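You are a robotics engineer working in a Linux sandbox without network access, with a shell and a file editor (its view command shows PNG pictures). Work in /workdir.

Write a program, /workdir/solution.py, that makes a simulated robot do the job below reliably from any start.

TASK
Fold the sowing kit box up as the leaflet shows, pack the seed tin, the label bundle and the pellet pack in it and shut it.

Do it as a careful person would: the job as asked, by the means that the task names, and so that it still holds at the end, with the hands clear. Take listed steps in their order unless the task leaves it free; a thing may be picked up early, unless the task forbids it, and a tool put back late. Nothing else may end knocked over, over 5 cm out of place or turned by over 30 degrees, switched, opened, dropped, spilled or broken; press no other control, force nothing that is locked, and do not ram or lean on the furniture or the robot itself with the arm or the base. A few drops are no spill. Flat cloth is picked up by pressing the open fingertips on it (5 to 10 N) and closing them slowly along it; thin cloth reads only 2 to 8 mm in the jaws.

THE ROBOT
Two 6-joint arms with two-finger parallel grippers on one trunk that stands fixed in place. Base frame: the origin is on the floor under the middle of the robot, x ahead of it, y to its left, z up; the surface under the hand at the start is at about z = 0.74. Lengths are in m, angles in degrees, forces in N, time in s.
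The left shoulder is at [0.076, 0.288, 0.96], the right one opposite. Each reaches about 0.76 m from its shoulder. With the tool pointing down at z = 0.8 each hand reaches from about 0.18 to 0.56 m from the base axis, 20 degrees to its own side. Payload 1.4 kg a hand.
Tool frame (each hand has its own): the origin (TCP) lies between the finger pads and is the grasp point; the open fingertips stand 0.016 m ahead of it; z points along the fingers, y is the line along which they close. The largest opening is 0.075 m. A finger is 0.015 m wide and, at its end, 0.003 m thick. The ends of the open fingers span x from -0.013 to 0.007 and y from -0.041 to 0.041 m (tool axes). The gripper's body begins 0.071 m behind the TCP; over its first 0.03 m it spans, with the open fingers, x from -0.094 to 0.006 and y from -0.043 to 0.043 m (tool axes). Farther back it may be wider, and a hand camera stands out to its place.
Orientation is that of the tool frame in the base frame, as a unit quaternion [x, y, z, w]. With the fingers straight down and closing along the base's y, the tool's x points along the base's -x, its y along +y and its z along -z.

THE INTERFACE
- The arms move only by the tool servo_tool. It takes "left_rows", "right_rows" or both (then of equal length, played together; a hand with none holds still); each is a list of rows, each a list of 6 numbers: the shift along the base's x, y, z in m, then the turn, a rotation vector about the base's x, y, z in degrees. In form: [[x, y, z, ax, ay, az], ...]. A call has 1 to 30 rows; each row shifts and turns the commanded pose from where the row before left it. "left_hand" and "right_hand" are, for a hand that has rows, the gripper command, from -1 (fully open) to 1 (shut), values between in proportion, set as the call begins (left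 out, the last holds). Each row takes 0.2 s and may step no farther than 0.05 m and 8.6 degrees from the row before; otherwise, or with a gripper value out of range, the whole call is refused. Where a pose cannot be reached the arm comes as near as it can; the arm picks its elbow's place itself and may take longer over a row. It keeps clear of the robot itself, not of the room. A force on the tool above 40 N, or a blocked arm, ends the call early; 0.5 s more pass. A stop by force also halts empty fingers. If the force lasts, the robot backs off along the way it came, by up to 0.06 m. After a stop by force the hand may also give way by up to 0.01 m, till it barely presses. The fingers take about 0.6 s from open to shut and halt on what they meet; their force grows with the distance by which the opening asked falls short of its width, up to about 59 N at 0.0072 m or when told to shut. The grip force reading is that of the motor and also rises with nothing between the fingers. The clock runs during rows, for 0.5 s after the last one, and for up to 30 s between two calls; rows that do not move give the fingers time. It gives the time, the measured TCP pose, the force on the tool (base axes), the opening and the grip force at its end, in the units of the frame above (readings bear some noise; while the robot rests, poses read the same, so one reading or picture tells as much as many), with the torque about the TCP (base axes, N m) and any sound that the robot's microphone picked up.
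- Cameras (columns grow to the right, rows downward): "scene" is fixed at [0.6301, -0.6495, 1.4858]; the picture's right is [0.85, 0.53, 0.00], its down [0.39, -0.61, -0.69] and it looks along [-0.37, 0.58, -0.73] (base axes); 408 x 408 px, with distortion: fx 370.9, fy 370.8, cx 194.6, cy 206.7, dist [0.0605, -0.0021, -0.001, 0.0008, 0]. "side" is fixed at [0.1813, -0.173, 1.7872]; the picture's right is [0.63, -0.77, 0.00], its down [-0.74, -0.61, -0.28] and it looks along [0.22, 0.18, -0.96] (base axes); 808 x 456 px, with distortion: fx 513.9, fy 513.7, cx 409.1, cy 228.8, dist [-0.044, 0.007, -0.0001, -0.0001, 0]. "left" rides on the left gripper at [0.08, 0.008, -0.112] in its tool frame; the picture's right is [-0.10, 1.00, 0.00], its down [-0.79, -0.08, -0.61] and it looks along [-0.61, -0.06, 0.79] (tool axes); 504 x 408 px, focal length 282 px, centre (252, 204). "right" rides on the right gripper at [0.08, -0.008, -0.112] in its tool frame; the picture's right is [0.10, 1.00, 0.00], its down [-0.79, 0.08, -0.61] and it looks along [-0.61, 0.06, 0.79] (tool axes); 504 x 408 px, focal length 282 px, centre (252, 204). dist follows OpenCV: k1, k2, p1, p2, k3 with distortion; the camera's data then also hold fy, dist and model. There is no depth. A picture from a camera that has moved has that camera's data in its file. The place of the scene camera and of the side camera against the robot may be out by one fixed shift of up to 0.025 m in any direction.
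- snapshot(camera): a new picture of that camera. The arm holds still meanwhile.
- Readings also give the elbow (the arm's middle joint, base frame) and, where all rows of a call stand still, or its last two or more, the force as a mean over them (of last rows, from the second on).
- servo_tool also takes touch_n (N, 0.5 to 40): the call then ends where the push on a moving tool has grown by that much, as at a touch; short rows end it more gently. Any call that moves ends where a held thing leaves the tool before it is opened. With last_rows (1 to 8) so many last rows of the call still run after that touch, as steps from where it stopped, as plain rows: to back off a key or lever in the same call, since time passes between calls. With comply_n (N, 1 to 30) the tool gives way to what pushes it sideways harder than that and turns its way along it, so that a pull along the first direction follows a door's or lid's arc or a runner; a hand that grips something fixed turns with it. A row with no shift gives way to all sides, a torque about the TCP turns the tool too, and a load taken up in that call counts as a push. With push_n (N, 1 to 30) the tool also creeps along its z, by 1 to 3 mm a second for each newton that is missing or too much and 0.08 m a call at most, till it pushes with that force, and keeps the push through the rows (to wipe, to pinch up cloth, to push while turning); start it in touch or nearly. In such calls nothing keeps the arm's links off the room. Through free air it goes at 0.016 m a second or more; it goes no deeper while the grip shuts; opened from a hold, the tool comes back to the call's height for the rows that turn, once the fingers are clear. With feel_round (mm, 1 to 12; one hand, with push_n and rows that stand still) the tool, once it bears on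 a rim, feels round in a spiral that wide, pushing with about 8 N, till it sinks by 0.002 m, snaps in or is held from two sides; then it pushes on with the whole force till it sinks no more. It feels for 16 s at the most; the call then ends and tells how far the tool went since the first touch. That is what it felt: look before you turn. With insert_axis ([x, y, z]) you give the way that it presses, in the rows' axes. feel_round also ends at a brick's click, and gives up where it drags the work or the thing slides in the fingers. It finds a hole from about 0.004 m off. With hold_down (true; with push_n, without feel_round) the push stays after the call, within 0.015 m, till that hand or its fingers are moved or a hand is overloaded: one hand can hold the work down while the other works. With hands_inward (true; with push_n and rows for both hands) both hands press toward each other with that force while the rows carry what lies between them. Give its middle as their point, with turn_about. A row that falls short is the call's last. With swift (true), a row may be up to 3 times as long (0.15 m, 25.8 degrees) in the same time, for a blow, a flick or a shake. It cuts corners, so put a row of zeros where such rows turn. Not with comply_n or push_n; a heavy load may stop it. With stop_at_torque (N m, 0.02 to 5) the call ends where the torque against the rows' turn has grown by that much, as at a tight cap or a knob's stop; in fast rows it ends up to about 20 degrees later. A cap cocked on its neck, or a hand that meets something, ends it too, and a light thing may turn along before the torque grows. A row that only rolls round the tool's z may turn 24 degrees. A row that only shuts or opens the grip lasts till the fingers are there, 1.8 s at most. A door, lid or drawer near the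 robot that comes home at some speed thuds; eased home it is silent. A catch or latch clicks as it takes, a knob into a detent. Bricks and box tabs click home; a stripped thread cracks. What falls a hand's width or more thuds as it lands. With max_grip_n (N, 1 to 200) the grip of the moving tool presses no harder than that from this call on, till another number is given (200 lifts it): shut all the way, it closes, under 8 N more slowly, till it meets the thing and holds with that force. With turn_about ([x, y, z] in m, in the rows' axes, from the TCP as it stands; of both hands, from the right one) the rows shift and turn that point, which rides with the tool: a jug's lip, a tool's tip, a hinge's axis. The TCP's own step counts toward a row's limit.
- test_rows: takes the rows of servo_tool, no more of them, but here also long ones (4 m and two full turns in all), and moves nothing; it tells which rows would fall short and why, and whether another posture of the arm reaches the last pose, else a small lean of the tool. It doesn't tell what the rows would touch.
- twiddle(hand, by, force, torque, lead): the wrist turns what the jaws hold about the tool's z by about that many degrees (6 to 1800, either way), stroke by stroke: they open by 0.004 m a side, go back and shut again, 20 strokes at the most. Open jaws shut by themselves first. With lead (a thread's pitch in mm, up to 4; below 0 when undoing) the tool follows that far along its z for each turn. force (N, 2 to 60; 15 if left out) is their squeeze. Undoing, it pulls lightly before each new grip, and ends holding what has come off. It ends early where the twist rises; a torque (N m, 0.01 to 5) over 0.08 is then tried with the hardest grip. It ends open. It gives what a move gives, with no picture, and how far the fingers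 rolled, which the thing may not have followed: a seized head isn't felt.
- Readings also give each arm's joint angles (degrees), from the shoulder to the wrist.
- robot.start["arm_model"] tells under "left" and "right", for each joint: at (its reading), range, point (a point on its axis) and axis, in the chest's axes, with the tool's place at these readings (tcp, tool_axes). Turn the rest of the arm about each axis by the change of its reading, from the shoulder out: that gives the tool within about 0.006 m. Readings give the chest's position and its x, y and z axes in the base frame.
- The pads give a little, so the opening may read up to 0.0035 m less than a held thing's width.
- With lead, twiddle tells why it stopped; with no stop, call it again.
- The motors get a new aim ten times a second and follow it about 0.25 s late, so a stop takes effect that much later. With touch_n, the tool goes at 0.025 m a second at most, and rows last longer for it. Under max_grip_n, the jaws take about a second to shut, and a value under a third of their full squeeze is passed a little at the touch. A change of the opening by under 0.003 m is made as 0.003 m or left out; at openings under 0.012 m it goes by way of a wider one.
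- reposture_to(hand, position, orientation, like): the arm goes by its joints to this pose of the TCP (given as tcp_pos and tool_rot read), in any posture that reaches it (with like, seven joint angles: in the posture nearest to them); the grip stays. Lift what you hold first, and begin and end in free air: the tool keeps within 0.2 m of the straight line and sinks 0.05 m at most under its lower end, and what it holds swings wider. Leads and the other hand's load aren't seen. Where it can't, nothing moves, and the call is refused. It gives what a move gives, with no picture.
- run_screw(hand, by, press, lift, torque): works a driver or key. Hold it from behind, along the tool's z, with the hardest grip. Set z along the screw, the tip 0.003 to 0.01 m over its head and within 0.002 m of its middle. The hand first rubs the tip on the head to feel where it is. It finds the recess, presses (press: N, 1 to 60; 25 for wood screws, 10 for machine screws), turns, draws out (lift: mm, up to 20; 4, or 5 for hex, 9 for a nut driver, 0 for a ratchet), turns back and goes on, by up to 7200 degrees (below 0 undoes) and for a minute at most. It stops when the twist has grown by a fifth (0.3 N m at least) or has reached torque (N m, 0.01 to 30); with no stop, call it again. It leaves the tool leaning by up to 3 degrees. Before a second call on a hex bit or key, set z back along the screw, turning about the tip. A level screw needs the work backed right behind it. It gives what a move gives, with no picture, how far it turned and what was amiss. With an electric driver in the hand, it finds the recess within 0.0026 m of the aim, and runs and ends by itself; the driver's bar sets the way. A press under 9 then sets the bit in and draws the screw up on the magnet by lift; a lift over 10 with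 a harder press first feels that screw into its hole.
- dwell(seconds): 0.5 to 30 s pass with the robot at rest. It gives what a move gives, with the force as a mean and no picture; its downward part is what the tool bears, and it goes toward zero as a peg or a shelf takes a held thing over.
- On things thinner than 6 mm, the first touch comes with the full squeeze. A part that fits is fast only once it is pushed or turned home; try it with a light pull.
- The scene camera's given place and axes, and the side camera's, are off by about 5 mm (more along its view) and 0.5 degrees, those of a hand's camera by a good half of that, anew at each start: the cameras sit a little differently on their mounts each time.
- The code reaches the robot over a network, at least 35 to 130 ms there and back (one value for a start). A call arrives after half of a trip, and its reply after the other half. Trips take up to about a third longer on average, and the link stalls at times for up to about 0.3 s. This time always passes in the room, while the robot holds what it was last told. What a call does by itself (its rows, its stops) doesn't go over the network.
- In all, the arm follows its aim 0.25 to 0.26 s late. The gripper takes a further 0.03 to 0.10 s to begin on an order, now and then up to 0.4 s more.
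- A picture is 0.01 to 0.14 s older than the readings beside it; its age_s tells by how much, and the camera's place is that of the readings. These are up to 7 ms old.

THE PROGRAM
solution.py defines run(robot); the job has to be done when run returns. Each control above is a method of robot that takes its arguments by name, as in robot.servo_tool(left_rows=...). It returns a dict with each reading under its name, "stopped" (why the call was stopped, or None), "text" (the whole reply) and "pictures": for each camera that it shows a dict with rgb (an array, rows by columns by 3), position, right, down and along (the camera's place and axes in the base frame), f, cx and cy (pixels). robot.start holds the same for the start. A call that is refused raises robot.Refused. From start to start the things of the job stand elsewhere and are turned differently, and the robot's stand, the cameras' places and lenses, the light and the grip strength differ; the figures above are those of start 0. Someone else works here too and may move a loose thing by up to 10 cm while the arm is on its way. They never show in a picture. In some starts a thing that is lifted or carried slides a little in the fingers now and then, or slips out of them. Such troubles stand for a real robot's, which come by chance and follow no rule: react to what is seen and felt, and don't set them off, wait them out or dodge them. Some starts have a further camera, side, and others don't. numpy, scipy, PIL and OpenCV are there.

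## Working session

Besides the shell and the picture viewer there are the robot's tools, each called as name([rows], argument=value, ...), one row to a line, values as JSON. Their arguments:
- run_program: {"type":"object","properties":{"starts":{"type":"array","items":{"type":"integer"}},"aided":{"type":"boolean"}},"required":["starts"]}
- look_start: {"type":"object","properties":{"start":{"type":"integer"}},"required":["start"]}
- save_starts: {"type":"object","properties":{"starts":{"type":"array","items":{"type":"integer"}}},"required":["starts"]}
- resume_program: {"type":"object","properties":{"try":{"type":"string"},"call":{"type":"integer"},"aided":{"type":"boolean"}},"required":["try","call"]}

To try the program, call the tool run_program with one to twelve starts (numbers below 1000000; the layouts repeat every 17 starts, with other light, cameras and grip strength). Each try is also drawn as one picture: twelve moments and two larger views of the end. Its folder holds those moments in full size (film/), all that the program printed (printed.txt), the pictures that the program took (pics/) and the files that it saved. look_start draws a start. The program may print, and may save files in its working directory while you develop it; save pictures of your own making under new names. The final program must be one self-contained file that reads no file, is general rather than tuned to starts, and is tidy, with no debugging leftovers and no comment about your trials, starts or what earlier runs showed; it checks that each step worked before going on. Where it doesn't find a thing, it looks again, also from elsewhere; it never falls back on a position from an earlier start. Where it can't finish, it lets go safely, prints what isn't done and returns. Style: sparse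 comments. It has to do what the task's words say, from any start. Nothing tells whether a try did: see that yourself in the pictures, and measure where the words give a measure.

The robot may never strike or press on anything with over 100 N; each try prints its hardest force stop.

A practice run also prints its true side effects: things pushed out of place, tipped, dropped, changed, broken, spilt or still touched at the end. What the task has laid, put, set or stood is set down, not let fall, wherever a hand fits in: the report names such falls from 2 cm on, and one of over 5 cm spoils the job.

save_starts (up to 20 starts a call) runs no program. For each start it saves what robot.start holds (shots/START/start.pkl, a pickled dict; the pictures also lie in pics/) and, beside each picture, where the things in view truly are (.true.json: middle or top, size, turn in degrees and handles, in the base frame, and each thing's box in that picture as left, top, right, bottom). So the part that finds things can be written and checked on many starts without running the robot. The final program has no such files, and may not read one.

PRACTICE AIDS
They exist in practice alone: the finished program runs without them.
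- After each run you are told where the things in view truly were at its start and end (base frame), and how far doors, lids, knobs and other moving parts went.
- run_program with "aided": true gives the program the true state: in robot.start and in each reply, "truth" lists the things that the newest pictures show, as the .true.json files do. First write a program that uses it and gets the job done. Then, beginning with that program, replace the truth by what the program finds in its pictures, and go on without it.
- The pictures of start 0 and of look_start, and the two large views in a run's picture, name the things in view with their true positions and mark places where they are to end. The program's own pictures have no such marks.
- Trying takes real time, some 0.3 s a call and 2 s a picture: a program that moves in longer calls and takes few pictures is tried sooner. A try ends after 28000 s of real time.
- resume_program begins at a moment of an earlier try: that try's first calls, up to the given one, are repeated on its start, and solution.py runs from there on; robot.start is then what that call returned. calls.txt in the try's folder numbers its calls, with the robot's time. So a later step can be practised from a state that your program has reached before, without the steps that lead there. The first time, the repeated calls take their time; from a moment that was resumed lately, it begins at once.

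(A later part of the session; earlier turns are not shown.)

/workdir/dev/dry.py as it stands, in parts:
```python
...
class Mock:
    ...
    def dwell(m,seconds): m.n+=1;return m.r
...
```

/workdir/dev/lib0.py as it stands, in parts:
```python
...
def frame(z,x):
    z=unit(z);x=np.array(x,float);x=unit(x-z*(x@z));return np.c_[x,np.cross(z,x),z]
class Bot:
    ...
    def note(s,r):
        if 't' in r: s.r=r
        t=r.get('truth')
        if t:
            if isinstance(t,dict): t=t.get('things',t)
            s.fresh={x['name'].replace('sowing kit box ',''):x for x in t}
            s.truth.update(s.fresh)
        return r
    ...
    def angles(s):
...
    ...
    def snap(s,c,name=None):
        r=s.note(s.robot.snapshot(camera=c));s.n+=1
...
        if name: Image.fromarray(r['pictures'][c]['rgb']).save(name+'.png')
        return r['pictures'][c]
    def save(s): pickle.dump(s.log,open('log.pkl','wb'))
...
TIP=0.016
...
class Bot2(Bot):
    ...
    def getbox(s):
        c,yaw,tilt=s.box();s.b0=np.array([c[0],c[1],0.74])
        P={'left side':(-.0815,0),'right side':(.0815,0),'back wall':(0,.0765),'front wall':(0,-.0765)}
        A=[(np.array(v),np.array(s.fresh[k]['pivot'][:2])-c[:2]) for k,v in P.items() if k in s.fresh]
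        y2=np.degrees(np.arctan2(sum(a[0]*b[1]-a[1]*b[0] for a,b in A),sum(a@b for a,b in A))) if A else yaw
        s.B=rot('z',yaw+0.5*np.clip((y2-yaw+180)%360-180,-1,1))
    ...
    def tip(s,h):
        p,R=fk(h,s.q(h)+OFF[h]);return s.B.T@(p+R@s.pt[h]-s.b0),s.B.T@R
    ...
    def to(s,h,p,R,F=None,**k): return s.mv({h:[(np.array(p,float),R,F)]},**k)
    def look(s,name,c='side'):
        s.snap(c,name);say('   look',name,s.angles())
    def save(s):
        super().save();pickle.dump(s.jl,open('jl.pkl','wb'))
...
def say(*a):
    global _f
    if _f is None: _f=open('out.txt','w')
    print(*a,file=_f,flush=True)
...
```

```bash
cd /workdir; ls; ls dev runs pics; cat dev/lib0.py
```

```text
dev
pics
runs
shots
solution.py
start0
tr.py
dev:
dry.py
e1.py
e2.py
fit0.py
fit1.py
fit2.py
geo.py
jl.py
kin.py
kin0.py
lib0.py
mont.py
poses.json
res.pkl

pics:
m.png
m1.png
m2.png

runs:
002_start0
003_start0
004_start0
005_start0
006_start0
007_start0
008_start0
009_start0
010_start0
import numpy as np, time, pickle, cv2
from scipy.spatial.transform import Rotation as Rot
from scipy.optimize import least_squares
from PIL import Image
np.set_printoptions(precision=4,suppress=True,linewidth=170)
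DOWN=np.diag([-1.,1,-1])
HANDS=('left','right')
def rot(axis,deg):
    v={'x':[1,0,0],'y':[0,1,0],'z':[0,0,1]}[axis] if isinstance(axis,str) else np.array(axis)/np.linalg.norm(axis)
    return Rot.from_rotvec(np.array(v,float)*np.radians(deg)).as_matrix()
def rv(R): return Rot.from_matrix(R).as_rotvec(degrees=True)
def unit(v):
    v=np.array(v,float);return v/np.linalg.norm(v)
def frame(z,x):
    z=unit(z);x=np.array(x,float);x=unit(x-z*(x@z));return np.c_[x,np.cross(z,x),z]
class Bot:
    def __init__(s,robot):
        s.robot=robot;s.r=robot.start;s.log=[];s.n=0;s.truth={}
        s.cmd={h:s.pose(h) for h in HANDS};s.note(s.r)
    def note(s,r):
        if 't' in r: s.r=r
        t=r.get('truth')
        if t:
            if isinstance(t,dict): t=t.get('things',t)
            s.fresh={x['name'].replace('sowing kit box ',''):x for x in t}
            s.truth.update(s.fresh)
        return r
    def pose(s,h): return np.array(s.r[h+'_tcp_pos']),Rot.from_quat(s.r[h+'_tool_rot']).as_matrix()
    def angles(s):
        return ' '.join(f"{''.join(w[0] for w in n.split()).upper() if ' ' in n else n}={t['now']:.0f}" for n,t in s.fresh.items() if 'now' in t and abs(t['now'])>0.6)
    def box(s):
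        b=s.truth['sowing kit box'];return np.array(b['centre']),b['yaw'],b['tilt']
    def path(s,paths,step=0.03,turn=7,tag='',quiet=False,**k):
        rows={}
        N=max(len(p) for p in paths.values())
        paths={h:list(p)+[p[-1]]*(N-len(p)) for h,p in paths.items()}
        cur=dict(s.cmd);rows={h:[] for h in paths}
        for i in range(N):
            seg={}
            for h,p in paths.items():
                q,R=p[i];R=cur[h][1] if R is None else R
                seg[h]=(np.array(q)-cur[h][0],rv(R@cur[h][1].T));cur[h]=(np.array(q,float),R)
            n=int(max(1,*[np.ceil(np.linalg.norm(d)/step-1e-6) for d,w in seg.values()],*[np.ceil(np.linalg.norm(w)/turn-1e-6) for d,w in seg.values()]))
            for h,(d,w) in seg.items(): rows[h]+=[[*map(float,d/n),*map(float,w/n)]]*n
        n=len(next(iter(rows.values())))
        for a in range(0,n,30):
            r=s.note(s.robot.servo_tool(**{h+'_rows':v[a:a+30] for h,v in rows.items()},**k));s.n+=1
            if r['stopped']: break
        for h in paths: s.cmd[h]=s.pose(h) if r['stopped'] or any(k.startswith(h+' hand out of') for k in r) else cur[h]
        if not quiet:
          for h in paths:
            p,R=s.pose(h)
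            print(f"#{s.n} {tag} {h[0]} p{p} err{np.round((p-cur[h][0])*1e3,1)} {np.round(rv(R@cur[h][1].T),1)} F{r[h+'_force']} w{r[h+'_width']}",r['stopped'] or '',r.get('sound',''))
        return r
    def go(s,h,p,R=None,**k): return s.path({h:[(p,R)]},**k)
    def by(s,h,d,**k): return s.go(h,s.cmd[h][0]+d,**k)
    def snap(s,c,name=None):
        r=s.note(s.robot.snapshot(camera=c));s.n+=1
        s.log.append((c,name,{k:v for k,v in {**s.r,**r}.items() if k!='text'}))
        if name: Image.fromarray(r['pictures'][c]['rgb']).save(name+'.png')
        return r['pictures'][c]
    def save(s): pickle.dump(s.log,open('log.pkl','wb'))
SIDE={'left':1,'right':-1}
TIP=0.016
TOOL=np.array([0.044,0,0.1663])
LIM=np.array([[-148,148],[-88,118],[2,175],[-88,88],[-88,88],[-118,118]])
def joints_of(h,reading):
    q=np.array(reading,float);s=SIDE[h]
    return np.array([-s*q[0],q[1],q[3],q[4],s*(q[5]-90),s*q[6]])
def fk(h,q,chain=False):
    p=np.array([0.06,0.3*SIDE[h],0.96]);R=np.eye(3);P=[];A=[]
    for ax,ang,link in(('z',q[0],[0.02,0,0]),('y',q[1],[0,0,0.264]),('y',q[2]-90,[0.245,0,0.06]),('y',q[3]-90,[0,0,-0.074]),('x',q[4],[0,0,0]),('z',q[5],DOWN@TOOL)):
        P.append(p);A.append(R[:,'xyz'.index(ax)]);R=R@rot(ax,ang);p=p+R@link
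    return (p,R@DOWN,np.array(P),np.array(A)) if chain else (p,R@DOWN)
def ik(h,p,R):
    w=np.array(p)-R@TOOL-[0.06,0.3*SIDE[h],0.96]
    a=np.degrees(np.arctan2(w[1],w[0]))
    ph,b,c=Rot.from_matrix(rot('z',-a)@R@DOWN).as_euler('YXZ',degrees=True)
    r=np.hypot(w[0],w[1])-0.02+0.074*np.sin(np.radians(ph));z=w[2]+0.074*np.cos(np.radians(ph))
    L1,L2=0.264,np.hypot(0.245,0.06);d=np.hypot(r,z)
    cs=(d*d-L1*L1-L2*L2)/(2*L1*L2);e=np.arccos(np.clip(cs,-1,1))
    q1=np.degrees(np.arctan2(r,z)-np.arctan2(L2*np.sin(e),L1+L2*np.cos(e)))
    q2=np.degrees(e+np.arctan2(0.06,0.245))
    q=np.array([a,q1,q2,ph+180-q1-q2,b,c])
    margin=min((q-LIM[:,0]).min(),(LIM[:,1]-q).min(),(L1+L2-d)*400)
    return q,margin
OFF={'left':np.array([-0.6,-0.09,0.01,-0.27,2.12,-2.8]),'right':np.array([0.29,0.12,0.14,0.64,-1.96,-2.59])}
KP=np.array([80,80,80,10,10,10.])
FRIC=np.zeros(6)
def jac(h,q,pt):
    p,R,P,A=fk(h,q,True);return np.cross(A,p+R@pt-P).T
def fmt(v,n=1): return '['+' '.join(f'{x:.{n}f}' for x in v)+']'
class Bot2(Bot):
    def __init__(s,robot):
        super().__init__(robot);s.getbox();s.pt={h:np.array([0,0,TIP]) for h in HANDS};s.jl=[]
    def getbox(s):
        c,yaw,tilt=s.box();s.b0=np.array([c[0],c[1],0.74])
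        P={'left side':(-.0815,0),'right side':(.0815,0),'back wall':(0,.0765),'front wall':(0,-.0765)}
        A=[(np.array(v),np.array(s.fresh[k]['pivot'][:2])-c[:2]) for k,v in P.items() if k in s.fresh]
        y2=np.degrees(np.arctan2(sum(a[0]*b[1]-a[1]*b[0] for a,b in A),sum(a@b for a,b in A))) if A else yaw
        s.B=rot('z',yaw+0.5*np.clip((y2-yaw+180)%360-180,-1,1))
    def W(s,p): return s.b0+s.B@np.array(p,float)
    def conv(s,h,p,R,F=None):
        tcp=s.W(p)-s.B@R@s.pt[h];q,m=ik(h,tcp,s.B@R)
        if m<1: print('!! reach',h,np.round(p,3),np.round(q),round(m,1))
        if F is not None: q=q+np.degrees(jac(h,q,s.pt[h]).T@s.B@np.array(F,float)/KP)
        return fk(h,q-OFF[h])
    def q(s,h): return ik(h,*s.pose(h))[0]
    def tip(s,h):
        p,R=fk(h,s.q(h)+OFF[h]);return s.B.T@(p+R@s.pt[h]-s.b0),s.B.T@R
    def force(s,h):
        q=s.q(h);w=1/np.array([.5,.5,.5,.07,.07,.07])
        return s.B.T@np.linalg.lstsq(jac(h,q,s.pt[h]).T*w[:,None],w*KP*np.radians(ik(h,*s.cmd[h])[0]-q),rcond=None)[0]
    def mv(s,paths,tag='',**k):
        q0={h:s.q(h) for h in paths}
        r=s.path({h:[s.conv(h,*w) for w in v] for h,v in paths.items()},quiet=True,**k)
        o=f'#{s.n} {tag}'
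        for h,v in paths.items():
            p,R=s.tip(h);s.jl.append((h,tag,q0[h],ik(h,*s.cmd[h])[0],s.q(h),r[h+'_joint angles'],r[h+'_force'],r[h+'_ft_torque']))
            o+=f" {h[0].upper()}{fmt(p*1e3)} e{fmt((p-v[-1][0])*1e3)} {fmt(rv(R@v[-1][1].T),0)} F{fmt(s.force(h))} w{r[h+'_width']*1e3:.0f} "+(r['stopped'] or '')
        extra={k:v for k,v in r.items() if k not in s.robot.start and 'joints allow' not in k}
        c,yaw,tilt=s.box()
        say(o,'|',s.angles(),'| box',fmt(s.B.T@(c-s.b0)*1e3,0),yaw,tilt,extra or '')
        return r
    def to(s,h,p,R,F=None,**k): return s.mv({h:[(np.array(p,float),R,F)]},**k)
    def look(s,name,c='side'):
        s.snap(c,name);say('   look',name,s.angles())
    def save(s):
        super().save();pickle.dump(s.jl,open('jl.pkl','wb'))
_f=None
def say(*a):
    global _f
    if _f is None: _f=open('out.txt','w')
    print(*a,file=_f,flush=True)
def tool(az,lean=0,side=0):
    return rot('z',az)@rot('y',-lean)@rot('x',side)@DOWN
```

```bash
cd /workdir; cat dev/e2.py; cat dev/dry.py; cat dev/mont.py; cat shots/0/pics/000_scene.true.json | head -c 6000
```

```text
def grip(w): return float(np.clip(1-2*w/0.075,-1,1))
def run(robot):
    b=Bot2(robot)
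    Rt=lambda a:frame([-np.sin(np.radians(a)),0,-np.cos(np.radians(a))],[0,1,0])
    sg=np.sign(Rt(0)[0,1]);Y=0.03;w=0.064
    b.pt['left']=np.array([0.002,sg*(w/2+0.0015),TIP])
    b.to('left',[-0.072,Y,0.10],Rt(0),left_hand=grip(w))
    b.to('left',[-0.072,Y,0.010],Rt(-3.2),step=0.015)
    b.to('left',[-0.072,Y,0.003],Rt(-3.2),[0,0,-14],step=0.003)
    b.snap('left','a1')
    b.to('left',[-0.074,Y,0.003],Rt(-3.2),[0,0,-14],left_hand=1,max_grip_n=9)
    b.to('left',[-0.074,Y,0.003],Rt(-3.2),[0,0,-14],step=0.0001)
    say(b.r['left_grip_force'],b.r['left_width'])
    b.snap('left','a2')
    b.pt['left']=np.array([0.002,sg*(b.r['left_width']/2+0.0015),TIP])
    p=b.tip('left')[0];p[2]=0.003
    for a in (0,3,6,10,15,20,27,35):
        b.to('left',p,Rt(a),[0,0,-14],turn=1.5,tag=str(a))
    b.snap('left','a3');b.look('a4','scene')
    for a in (30,25,20,15,10,5,0):
        b.to('left',p,Rt(a),[0,0,-14],turn=1.5,tag=str(a))
    b.to('left',p,Rt(0),[0,0,-14],left_hand=-1)
    b.to('left',p+[0,0,0.06],Rt(0),step=0.01)
    b.snap('left','a5')
    b.save()
import sys,pickle,json,glob,os
import numpy as np
from scipy.spatial.transform import Rotation as Rot
src=open('/workdir/solution.py').read()
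s=int(sys.argv[1]) if len(sys.argv)>1 else 0
class Mock:
    class Refused(Exception): pass
    def __init__(m):
        m.start=pickle.load(open(f'/workdir/shots/{s}/start.pkl','rb'));th={}
        for f in glob.glob(f'/workdir/shots/{s}/pics/*.true.json'):
            for t in json.load(open(f))['things']: th[t['name']]=t
        m.start['truth']=list(th.values());m.r={k:v for k,v in m.start.items()};m.n=0
    def servo_tool(m,**k):
        m.n+=1;r=dict(m.r)
        for h in('left','right'):
            for row in k.get(h+'_rows',[]):
                assert np.linalg.norm(row[:3])<=0.05 and np.linalg.norm(row[3:])<=8.6
                r[h+'_tcp_pos']=list(np.array(r[h+'_tcp_pos'])+row[:3])
                r[h+'_tool_rot']=list((Rot.from_rotvec(row[3:],degrees=True)*Rot.from_quat(r[h+'_tool_rot'])).as_quat())
                q,mg=G['ik'](h,np.array(r[h+'_tcp_pos']),Rot.from_quat(r[h+'_tool_rot']).as_matrix())
                if mg<0: print('row out of reach, call',m.n,h,np.round(q),round(mg,1))
        m.r=r;return r
    def snapshot(m,camera): m.n+=1;return {'stopped':None,'pictures':{camera:m.start['pictures'][camera]},'truth':m.start['truth']}
    def dwell(m,seconds): m.n+=1;return m.r
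os.makedirs('/tmp/dry',exist_ok=True);os.chdir('/tmp/dry')
G={'__name__':'sol'};exec(compile(src,'solution.py','exec'),G);m=Mock();G['run'](m);print('dry ok, calls',m.n)
import sys
from PIL import Image, ImageDraw
def mont(files,out,cols=2,scale=1.0,crop=None):
    ims=[Image.open(f).convert('RGB') for f in files]
    if crop: ims=[i.crop(crop) for i in ims]
    ims=[i.resize((int(i.width*scale),int(i.height*scale)),Image.LANCZOS) for i in ims]
    w=max(i.width for i in ims);h=max(i.height for i in ims)
    W=Image.new('RGB',(w*cols,h*((len(ims)+cols-1)//cols)))
    for k,i in enumerate(ims):
        ImageDraw.Draw(i).text((3,3),files[k].split('/')[-1],fill=(255,0,0))
        W.paste(i,((k%cols)*w,(k//cols)*h))
    W.save(out)
if __name__=='__main__':
    mont(sys.argv[4:],sys.argv[1],int(sys.argv[2]),float(sys.argv[3]))
{"time_s": 0.0, "things": [{"name": "sowing kit box", "centre": [0.406, 0.093, 0.741], "size": [0.163, 0.153, 0.003], "yaw": 16.0, "tilt": 0, "foot_top_z": [0.74, 0.743], "box": [229, 172, 296, 220]}, {"name": "seed tin", "centre": [0.613, -0.158, 0.75], "size": [0.053, 0.053, 0.02], "yaw": 118.0, "tilt": 0, "foot_top_z": [0.74, 0.76], "box": [289, 283, 316, 309]}, {"name": "sowing kit box inside", "top": [0.406, 0.094, 0.743], "size": [0.136, 0.116], "yaw": 16.0}, {"name": "label bundle", "centre": [0.431, -0.2, 0.749], "size": [0.1, 0.02, 0.018], "yaw": -17.0, "tilt": 0, "foot_top_z": [0.74, 0.758], "box": [206, 257, 238, 290]}, {"name": "pellet pack", "centre": [0.342, -0.332, 0.75], "size": [0.07, 0.045, 0.02], "yaw": -178.0, "tilt": 0, "foot_top_z": [0.74, 0.76], "box": [136, 280, 175, 314]}, {"name": "sowing kit box left side", "centre": [0.305, 0.063, 0.741], "moves": "turns", "axis": [-0.28, 0.96, 0.0], "pivot": [0.328, 0.069, 0.741], "now": -0.0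, "shut_open": [90.0, 0.0], "box": [213, 170, 240, 208]}, {"name": "sowing kit box left back ear", "centre": [0.277, 0.159, 0.741], "handles": [[0.28, 0.181, 0.741]], "moves": "turns", "axis": [0.96, 0.28, 0.0], "pivot": [0.284, 0.133, 0.741], "now": 0.0, "shut_open": [90.0, 0.0], "box": [225, 159, 242, 172]}, {"name": "sowing kit box left front ear", "centre": [0.334, -0.036, 0.741], "handles": [[0.35, -0.055, 0.741]], "moves": "turns", "axis": [-0.96, -0.28, 0.0], "pivot": [0.325, -0.008, 0.741], "now": -0.0, "shut_open": [90.0, 0.0], "box": [210, 204, 228, 223]}, {"name": "sowing kit box back wall", "centre": [0.378, 0.189, 0.741], "moves": "turns", "axis": [0.96, 0.28, 0.0], "pivot": [0.385, 0.166, 0.741], "now": -0.0, "shut_open": [90.0, 0.0], "box": [241, 161, 297, 182]}, {"name": "sowing kit box front wall", "centre": [0.435, -0.004, 0.741], "moves": "turns", "axis": [-0.96, -0.28, 0.0], "pivot": [0.428, 0.019, 0.741], "now": -0.0, "shut_open": [90.0, 0.0], "box": [225, 208, 290, 235]}, {"name": "sowing kit box wall top", "centre": [0.442, -0.03, 0.741], "moves": "turns", "axis": [-0.96, -0.28, 0.0], "pivot": [0.441, -0.027, 0.741], "now": -0.0, "shut_open": [90.0, 0.0], "box": [227, 222, 287, 236]}, {"name": "sowing kit box inner wall", "centre": [0.45, -0.056, 0.741], "handles": [[0.455, -0.071, 0.741]], "moves": "turns", "axis": [-0.96, -0.28, 0.0], "pivot": [0.443, -0.033, 0.741], "now": 0.0, "shut_open": [90.0, 0.0], "box": [223, 223, 287, 250]}, {"name": "sowing kit box right side", "centre": [0.508, 0.122, 0.741], "moves": "turns", "axis": [0.28, -0.96, 0.0], "pivot": [0.484, 0.116, 0.741], "now": -0.0, "shut_open": [90.0, 0.0], "box": [290, 183, 313, 223]}, {"name": "sowing kit box left lid wing", "centre": [0.258, 0.257, 0.741], "handles": [[0.242, 0.263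, 0.741]], "moves": "turns", "axis": [-0.28, 0.96, 0.0], "pivot": [0.277, 0.259, 0.741], "now": 0.0, "shut_open": [90.0, 0.0], "box": [235, 136, 252, 161]}, {"name": "sowing kit box lid", "centre": [0.351, 0.281, 0.741], "moves": "turns", "axis": [0.96, 0.28, 0.0], "pivot": [0.371, 0.212, 0.741], "now": 0.0, "shut_open": [90.0, 0.0], "box": [245, 135, 301, 171]}, {"name": "sowing kit box right back ear", "centre": [0.479, 0.218, 0.741], "handles": [[0.469, 0.237, 0.741]], "moves": "turns", "axis": [0.96, 0.28, 0.0], "pivot": [0.487, 0.193, 0.741], "now": 0.0, "shut_open": [90.0, 0.0], "box": [297, 170, 313, 185]}]}
```

View /workdir/start0/pics/000_scene.png

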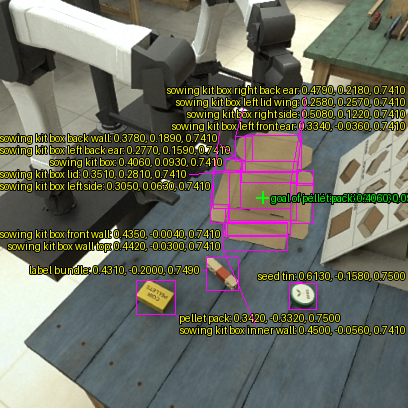

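```bash
cd /workdir; cat > dev/e3.py <<'EOF'
def grip(w): return float(np.clip(1-2*w/0.075,-1,1))
def run(robot):
    b=Bot2(robot)
    Rt=lambda a:frame([-np.sin(np.radians(a)),0,-np.cos(np.radians(a))],[0,1,0])
    sg=np.sign(Rt(0)[0,1]);Y=0.03;w=0.064;N=24
    b.pt['left']=np.array([0.002,sg*(w/2+0.0015),TIP])
    b.to('left',[-0.072,Y,0.10],Rt(0),left_hand=grip(w))
    b.to('left',[-0.072,Y,0.010],Rt(-3.2),step=0.015)
    b.to('left',[-0.072,Y,0.001],Rt(-3.2),[0,0,-3],step=0.003)
    b.to('left',[-0.072,Y,0.003],Rt(-3.2),[0,0,-N],step=0.01)
    b.to('left',[-0.074,Y,0.003],Rt(-3.2),[0,0,-N],left_hand=1,max_grip_n=16)
    b.to('left',[-0.074,Y,0.003],Rt(-3.2),[0,0,-N],step=0.0001)
    say(b.r['left_grip_force'],b.r['left_width'])
    b.snap('left','a2')
    b.pt['left']=np.array([0.002,sg*(b.r['left_width']/2+0.0015),TIP])
    p=b.tip('left')[0];p[2]=0.003
    for a in (0,5,10,15,20,27,35,42):
        b.to('left',p,Rt(a),[0,0,-N],turn=3,tag=str(a));say(b.r['left_grip_force'],b.r['left_width'],b.r['left_ft_torque'])
    b.snap('left','a3');b.look('a4','scene')
    b.to('left',p,Rt(a),[0,0,-N],left_hand=grip(0.066))
    b.to('left',p+[0,0,0.06],Rt(a),step=0.01)
    for i in range(3):
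        b.note(robot.dwell(seconds=10));say(b.angles())
    b.snap('left','a5')
    b.save()
EOF
cat dev/lib0.py dev/e3.py > solution.py; python dev/dry.py 0
```

```text
dry ok, calls 23
```

run_program(starts=[0], aided=true)

```text
start 0: the program ran to its end; ended at 56 s after 23 calls; force stops 0; side effects: none; picture: runs/011_start0/film.png
truly, at the start (base frame, m): sowing kit box middle [0.406, 0.093, 0.741], turned 16.0 degrees; seed tin middle [0.613, -0.158, 0.75], turned 118.0 degrees; sowing kit box inside top [0.406, 0.094, 0.743], turned 16.0 degrees; label bundle middle [0.431, -0.2, 0.749], turned -17.0 degrees; pellet pack middle [0.342, -0.332, 0.75], turned -178.0 degrees; sowing kit box left side middle [0.305, 0.063, 0.741], turned to -0.0 degrees (shut 90.0, open 0.0); sowing kit box left back ear middle [0.277, 0.159, 0.741], turned to 0.0 degrees (shut 90.0, open 0.0); sowing kit box left front ear middle [0.334, -0.036, 0.741], turned to -0.0 degrees (shut 90.0, open 0.0); sowing kit box back wall middle [0.378, 0.189, 0.741], turned to -0.0 degrees (shut 90.0, open 0.0); sowing kit box front wall middle [0.435, -0.004, 0.741], turned to -0.0 degrees (shut 90.0, open 0.0); sowing kit box wall top middle [0.442, -0.03, 0.741], turned to -0.0 degrees (shut 90.0, open 0.0); sowing kit box inner wall middle [0.45, -0.056, 0.741], turned to 0.0 degrees (shut 90.0, open 0.0); sowing kit box right side middle [0.508, 0.122, 0.741], turned to -0.0 degrees (shut 90.0, open 0.0); sowing kit box left lid wing middle [0.258, 0.257, 0.741], turned to 0.0 degrees (shut 90.0, open 0.0); sowing kit box lid middle [0.351, 0.281, 0.741], turned to 0.0 degrees (shut 90.0, open 0.0); sowing kit box right back ear middle [0.479, 0.218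, 0.741], turned to 0.0 degrees (shut 90.0, open 0.0)
truly, at the end (base frame, m): sowing kit box middle [0.413, 0.092, 0.741], turned 17.0 degrees; seed tin middle [0.613, -0.158, 0.75], turned 118.0 degrees; sowing kit box inside top [0.413, 0.094, 0.743], turned 17.0 degrees; label bundle middle [0.431, -0.2, 0.749], turned -17.0 degrees; pellet pack middle [0.342, -0.332, 0.75], turned -178.0 degrees; sowing kit box left side middle [0.313, 0.062, 0.749], turned to 17.5 degrees (shut 90.0, open 0.0); sowing kit box left back ear middle [0.284, 0.158, 0.749], turned to 0.3 degrees (shut 90.0, open 0.0); sowing kit box back wall middle [0.384, 0.189, 0.742], turned to 0.0 degrees (shut 90.0, open 0.0); sowing kit box left front ear middle [0.343, -0.036, 0.749], turned to -0.0 degrees (shut 90.0, open 0.0); sowing kit box front wall middle [0.443, -0.004, 0.742], turned to 0.2 degrees (shut 90.0, open 0.0); sowing kit box left lid wing middle [0.264, 0.255, 0.742], turned to 0.0 degrees (shut 90.0, open 0.0); sowing kit box wall top middle [0.45, -0.03, 0.742], turned to -0.1 degrees (shut 90.0, open 0.0); sowing kit box lid middle [0.356, 0.28, 0.742], turned to -0.0 degrees (shut 90.0, open 0.0); sowing kit box right side middle [0.514, 0.123, 0.742], turned to 0.0 degrees (shut 90.0, open 0.0); sowing kit box inner wall middle [0.458, -0.056, 0.742], turned to -0.0 degrees (shut 90.0, open 0.0); sowing kit box right back ear middle [0.485, 0.219, 0.742], turned to 0.1 degrees (shut 90.0, open 0.0)
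truly, parts that move: sowing kit box left side turns from 90 (shut) to 0 (open) degrees: -0 at the start, -0 to 44 on the way, 17.5 at the end; sowing kit box left back ear turns from 90 (shut) to 0 (open) degrees: 0 at the start, 0 to 0.3 on the way, 0.3 at the end; sowing kit box left front ear turns from 90 (shut) to 0 (open) degrees: -0 at the start, -0 to -0 on the way, -0 at the end; sowing kit box back wall turns from 90 (shut) to 0 (open) degrees: -0 at the start, -0 to 0.2 on the way, 0 at the end; sowing kit box front wall turns from 90 (shut) to 0 (open) degrees: -0 at the start, -0 to 0.4 on the way, 0.2 at the end; sowing kit box wall top turns from 90 (shut) to 0 (open) degrees: -0 at the start, -0.1 to -0 on the way, -0.1 at the end; sowing kit box inner wall turns from 90 (shut) to 0 (open) degrees: 0 at the start, 0 to 0 on the way, -0 at the end; sowing kit box right side turns from 90 (shut) to 0 (open) degrees: -0 at the start, -0 to -0 on the way, 0 at the end
```

```bash
cd /workdir; cat runs/011_start0/out.txt; python dev/mont.py pics/m.png 2 1 runs/011_start0/a{2,3,4,5}.png
```

```text
#1  L[-71.5 31.1 100.0] e[0.5 1.1 -0.0] [0 -0 0] F[-0.1 -0.2 0.0] w64  |  | box [0 0 1] 16.0 0 
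#2  L[-70.7 30.5 10.9] e[1.3 0.5 0.9] [-0 0 0] F[0.1 -0.0 -0.4] w64  |  | box [0 0 1] 16.0 0 
#3  L[-73.1 30.9 4.7] e[-1.1 0.9 3.7] [0 1 0] F[1.0 0.1 -5.7] w64  |  | box [0 0 1] 16.0 0 
#4  L[-75.2 31.1 2.3] e[-3.2 1.1 -0.7] [0 1 -0] F[-0.5 -0.0 -24.3] w64  |  | box [0 0 1] 16.0 0 
#5  L[-74.6 31.3 2.5] e[-0.6 1.3 -0.5] [-0 1 -0] F[-0.8 -0.1 -23.9] w57  |  | box [-2 -0 1] 16.0 0 
#6  L[-74.3 31.0 2.6] e[-0.3 1.0 -0.4] [-0 1 -0] F[-0.8 -0.1 -24.0] w55  |  | box [-3 -0 1] 16.0 0 {'left_mean force': [1.56, 0.58, 23.64], 'right_mean force': [0.12, -0.22, -0.24]}
15.8 0.0551
#8 0 L[-77.1 31.9 2.6] e[1.6 0.9 -0.4] [-0 -1 0] F[-1.4 -0.2 -23.5] w55  | LS=2 | box [-3 -0 1] 16.0 0 
15.2 0.0548 [0.27, -0.75, -0.05]
#9 5 L[-76.3 32.0 2.2] e[2.4 1.0 -0.8] [0 -1 0] F[-1.4 -0.4 -23.3] w55  | LS=8 | box [-3 -0 1] 16.0 0 
14.0 0.0548 [0.34, -0.75, 0.03]
#10 10 L[-75.9 32.1 2.3] e[2.8 1.1 -0.7] [0 -1 -0] F[-1.5 -0.4 -23.4] w54  | LS=13 | box [-3 -0 1] 16.0 0 
13.0 0.0544 [0.3, -0.76, 0.0]
#11 15 L[-75.4 32.1 2.0] e[3.3 1.1 -1.0] [-0 -2 -0] F[-1.5 -0.4 -23.1] w54  | LS=19 | box [-3 -0 1] 16.0 0 
9.8 0.054 [0.27, -0.74, -0.06]
#12 20 L[-75.2 32.0 1.4] e[3.6 1.0 -1.6] [0 -1 -0] F[-1.3 -0.5 -23.0] w53  | LS=25 | box [-3 -0 1] 16.0 0 
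11.3 0.0529 [0.21, -0.63, 0.0]
#13 27 L[-77.0 32.0 -0.5] e[1.7 1.0 -3.5] [0 -0 -1] F[-0.9 -0.6 -22.4] w46  | LS=30 | box [-1 -1 1] 16.0 0 
7.4 0.0459 [0.18, -0.48, 0.04]
#14 35 L[-77.3 32.4 -1.4] e[1.4 1.4 -4.4] [-0 -1 -0] F[-0.6 -0.6 -22.1] w43  | LS=37 | box [-0 -1 1] 16.0 0 
12.8 0.0433 [0.22, -0.36, 0.01]
#15 42 L[-77.3 32.7 -2.3] e[1.5 1.7 -5.3] [0 -1 -1] F[-0.4 -0.8 -21.9] w43  | LS=44 | box [-0 -1 1] 16.0 0 
11.9 0.0433 [0.13, -0.35, -0.03]
   look a4 LS=44
#18  L[-83.8 32.8 3.9] e[-5.0 1.8 0.9] [0 1 0] F[-0.1 -0.3 -23.4] w65  | LS=18 | box [-0 -1 1] 16.0 0 {'left_mean force': [-1.75, -0.29, 23.18], 'right_mean force': [-0.02, -0.03, -0.06]}
#19  L[-77.5 32.4 59.8] e[1.2 1.3 -3.2] [0 0 0] F[0.3 -0.3 1.0] w66  | LS=18 | box [6 -3 1] 17.0 0 
LS=18
LS=18
LS=18
```

View /workdir/pics/m.png

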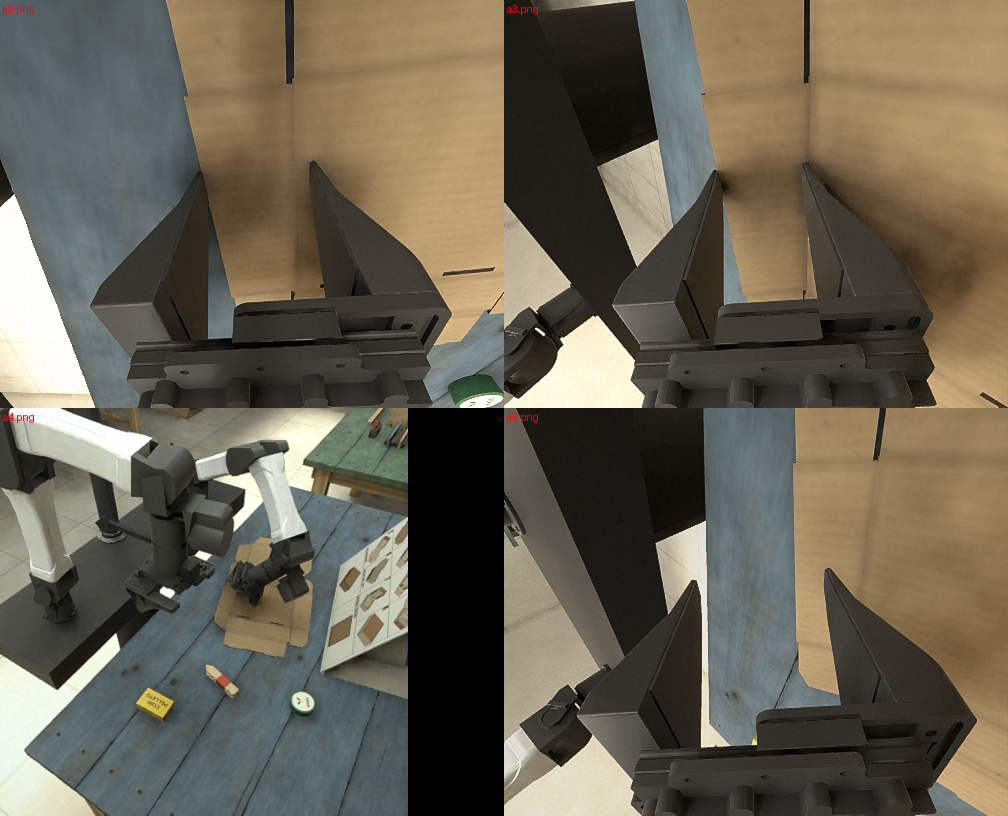

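```bash
cd /workdir; cat > dev/e4.py <<'EOF'
def grip(w): return float(np.clip(1-2*w/0.075,-1,1))
def run(robot):
    b=Bot2(robot)
    Rt=lambda a:frame([-np.sin(np.radians(a)),0,-np.cos(np.radians(a))],[0,1,0])
    Y=0.02
    C=np.array([-0.0815,Y,0.0015])
    def on(th,r): return C+r*np.array([-np.cos(np.radians(th)),0,np.sin(np.radians(th))])
    b.pt['left']=np.array([0,0,TIP])
    b.to('left',[-0.10,Y,0.12],Rt(0),left_hand=grip(0.03),max_grip_n=200)
    b.to('left',[-0.16,Y,0.05],Rt(-50))
    b.to('left',[-0.135,Y,0.018],Rt(-50),step=0.01)
    b.to('left',[-0.108,Y,0.016],Rt(-50),step=0.005)
    b.snap('left','a1')
    b.to('left',on(40,0.028),Rt(-50),step=0.005,left_hand=1,max_grip_n=25)
    b.to('left',on(40,0.028),Rt(-50),step=0.005)
    b.snap('left','a2')
    r=0.028
    for top in (90,110,125,140):
        b.to('left',on(top-30,r),Rt(top-30-90),[0,0,-4],tag='up')
        for th in (top-15,top):
            b.to('left',on(th,r),Rt(th-90),[0,0,-5],tag=str(th));say(b.r['left_ft_torque'],b.r['left_force'])
        b.snap('left','b%d'%top)
        b.to('left',on(top-35,r),Rt(top-35-90),[0,0,-2],tag='back')
        b.to('left',on(top-35,r),Rt(top-35-90),left_hand=grip(0.05))
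        b.to('left',on(top-35,r),Rt(top-35-90),tag='free')
        th=b.truth['left side']['now'];b.getbox();r=0.022
        b.to('left',on(th,r),Rt(max(th-90,-50)),tag='realign')
        b.to('left',on(th,r),Rt(max(th-90,-50)),left_hand=1)
        b.to('left',on(th,r),Rt(max(th-90,-50)))
    b.save()
EOF
cat dev/lib0.py dev/e4.py > solution.py; python dev/dry.py 0; cat /tmp/dry/out.txt | head -3
```

```text
!! reach left [-0.065  0.02   0.016] [-26.  81.  40. 101. -31. -60.] -12.8
row out of reach, call 41 left [-26.  82.  40.  96. -32. -58.] -7.8
dry ok, calls 48
#1  L[-100.0 20.0 120.0] e[0.0 0.0 -0.0] [-0 -0 -0] F[-0.0 0.0 0.0] w75  |  | box [0 0 1] 16.0 0 
#2  L[-160.0 20.0 50.0] e[0.0 0.0 0.0] [0 -0 -0] F[-0.0 0.0 0.0] w75  |  | box [0 0 1] 16.0 0 
#3  L[-135.0 20.0 18.0] e[0.0 0.0 0.0] [0 0 -0] F[-0.0 -0.0 0.0] w75  |  | box [0 0 1] 16.0 0 
```

resume_program(try="runs/011_start0", call=23, aided=true)

```text
start 0: the program ran to its end; ended at 117 s after 48 calls; force stops 1, the hardest at 40 N; side effects: kit box left side is still touched; picture: runs/012_start0/film.png
truly, at the start (base frame, m): sowing kit box middle [0.406, 0.093, 0.741], turned 16.0 degrees; seed tin middle [0.613, -0.158, 0.75], turned 118.0 degrees; sowing kit box inside top [0.406, 0.094, 0.743], turned 16.0 degrees; label bundle middle [0.431, -0.2, 0.749], turned -17.0 degrees; pellet pack middle [0.342, -0.332, 0.75], turned -178.0 degrees; sowing kit box left side middle [0.305, 0.063, 0.741], turned to -0.0 degrees (shut 90.0, open 0.0); sowing kit box left back ear middle [0.277, 0.159, 0.741], turned to 0.0 degrees (shut 90.0, open 0.0); sowing kit box left front ear middle [0.334, -0.036, 0.741], turned to -0.0 degrees (shut 90.0, open 0.0); sowing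 kit box back wall middle [0.378, 0.189, 0.741], turned to -0.0 degrees (shut 90.0, open 0.0); sowing kit box front wall middle [0.435, -0.004, 0.741], turned to -0.0 degrees (shut 90.0, open 0.0); sowing kit box wall top middle [0.442, -0.03, 0.741], turned to -0.0 degrees (shut 90.0, open 0.0); sowing kit box inner wall middle [0.45, -0.056, 0.741], turned to 0.0 degrees (shut 90.0, open 0.0); sowing kit box right side middle [0.508, 0.122, 0.741], turned to -0.0 degrees (shut 90.0, open 0.0); sowing kit box left lid wing middle [0.258, 0.257, 0.741], turned to 0.0 degrees (shut 90.0, open 0.0); sowing kit box lid middle [0.351, 0.281, 0.741], turned to 0.0 degrees (shut 90.0, open 0.0); sowing kit box right back ear middle [0.479, 0.218, 0.741], turned to 0.0 degrees (shut 90.0, open 0.0)
truly, at the end (base frame, m): sowing kit box middle [0.428, 0.127, 0.753], turned 34.0 degrees; seed tin middle [0.613, -0.158, 0.75], turned 118.0 degrees; sowing kit box inside top [0.427, 0.128, 0.755], turned 34.0 degrees; label bundle middle [0.431, -0.2, 0.749], turned -17.0 degrees; pellet pack middle [0.342, -0.332, 0.75], turned -178.0 degrees; sowing kit box left side middle [0.341, 0.069, 0.742], turned to 8.6 degrees (shut 90.0, open 0.0); sowing kit box left back ear middle [0.285, 0.152, 0.742], turned to 1.3 degrees (shut 90.0, open 0.0); sowing kit box left front ear middle [0.398, -0.016, 0.742], turned to 0.1 degrees (shut 90.0, open 0.0); sowing kit box back wall middle [0.372, 0.211, 0.754], turned to 2.1 degrees (shut 90.0, open 0.0); sowing kit box front wall middle [0.484, 0.043, 0.753], turned to 0.7 degrees (shut 90.0, open 0.0); sowing kit box left lid wing middle [0.238, 0.239, 0.745], turned to 1.2 degrees (shut 90.0, open 0.0); sowing kit box wall top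 middle [0.499, 0.02, 0.754], turned to -0.1 degrees (shut 90.0, open 0.0); sowing kit box lid middle [0.318, 0.29, 0.758], turned to 0.8 degrees (shut 90.0, open 0.0); sowing kit box inner wall middle [0.514, -0.002, 0.754], turned to -0.0 degrees (shut 90.0, open 0.0); sowing kit box right side middle [0.515, 0.185, 0.768], turned to 0.0 degrees (shut 90.0, open 0.0); sowing kit box right back ear middle [0.459, 0.268, 0.768], turned to 0.0 degrees (shut 90.0, open 0.0)
truly, parts that move: sowing kit box left side turns from 90 (shut) to 0 (open) degrees: -0 at the start, -0 to 44 on the way, 8.6 at the end; sowing kit box left back ear turns from 90 (shut) to 0 (open) degrees: 0 at the start, 0 to 1.3 on the way, 1.3 at the end; sowing kit box left front ear turns from 90 (shut) to 0 (open) degrees: -0 at the start, -0 to 0.1 on the way, 0.1 at the end; sowing kit box back wall turns from 90 (shut) to 0 (open) degrees: -0 at the start, -0 to 2.6 on the way, 2.1 at the end; sowing kit box front wall turns from 90 (shut) to 0 (open) degrees: -0 at the start, -0 to 0.7 on the way, 0.7 at the end; sowing kit box wall top turns from 90 (shut) to 0 (open) degrees: -0 at the start, -0.1 to -0 on the way, -0.1 at the end; sowing kit box inner wall turns from 90 (shut) to 0 (open) degrees: 0 at the start, 0 to 0 on the way, -0 at the end; sowing kit box right side turns from 90 (shut) to 0 (open) degrees: -0 at the start, -0 to -0 on the way, 0 at the end
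!! reach left [-0.065  0.02   0.016] [-28.  80.  42.  99. -32. -59.] -11.0
```

```bash
cd /workdir; head -14 runs/012_start0/out.txt | cut -c1-170; python dev/mont.py pics/m.png 3 0.8 runs/012_start0/{a1,a2,b90}.png
```

```text
#1  L[-99.7 19.6 120.8] e[0.3 -0.4 0.8] [-0 0 -0] F[0.1 0.1 -0.4] w30  | LS=18 | box [0 0 1] 17.0 0 
#2  L[-156.0 20.0 56.6] e[4.0 -0.0 6.6] [-0 3 0] F[0.0 0.0 0.0] w30  | LS=18 | box [0 0 1] 17.0 0 {'left hand out of reach, approached as far as the arm can': "row 8 (row
#3  L[-156.0 20.3 55.6] e[-21.0 0.3 37.6] [0 3 0] F[0.0 0.0 0.0] w30  | LS=18 | box [0 0 1] 17.0 0 {'left hand out of reach, approached as far as the arm can': "row 1 (ro
#4  L[-144.9 18.6 45.4] e[-36.9 -1.4 29.4] [-0 3 0] F[0.0 0.0 0.0] w30  | LS=18 | box [0 0 1] 17.0 0 {'left hand out of reach, approached as far as the arm can': "row 4 (
#6  L[-143.8 18.7 44.6] e[-40.8 -1.3 25.1] [0 2 -0] F[0.0 0.0 0.0] w4  | LS=18 | box [0 0 1] 17.0 0 {'left hand out of reach, approached as far as the arm can': "row 1 (r
#7  L[-144.2 19.4 44.5] e[-41.2 -0.6 25.0] [0 2 -0] F[0.0 0.0 0.0] w0  | LS=18 | box [0 0 1] 17.0 0 {'left hand out of reach, approached as far as the arm can': "row 1 (r
#9 up L[-103.2 23.6 16.0] e[-7.7 3.6 -9.8] [0 2 0] F[-0.2 0.1 0.2] w0  | LS=18 | box [0 0 1] 17.0 0 
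#10 75 L[-95.6 24.0 18.7] e[-6.9 4.0 -9.8] [0 2 0] F[-0.3 0.0 0.2] w0  | LS=18 | box [0 0 1] 17.0 0 
[-0.03, 0.01, 0.01] [-0.9, 1.0, 1.4]
#11 90 L[-84.6 21.3 21.6] e[-3.1 1.3 -7.9] [0 1 0] F[-0.2 0.1 -0.6] w0  | LS=18 | box [0 0 1] 17.0 0 
[0.06, 0.03, 0.03] [0.6, -0.7, -1.3]
#13 back L[-99.9 19.9 21.0] e[-2.4 -0.1 -3.4] [-0 1 0] F[0.7 -0.1 -0.9] w0  | LS=18 | box [0 0 1] 17.0 0 
#14  L[-95.1 20.4 26.7] e[2.5 0.4 2.2] [0 -1 0] F[-0.0 -0.3 -0.8] w50  | LS=9 | box [-7 -3 3] 15.0 1 
#15 free L[-95.1 20.3 26.7] e[2.5 0.3 2.2] [0 -1 0] F[-0.0 -0.3 -0.8] w50  | LS=9 | box [-7 -3 3] 15.0 1 {'left_mean force': [-0.46, 0.39, 0.98], 'right_mean force': [0.5
```

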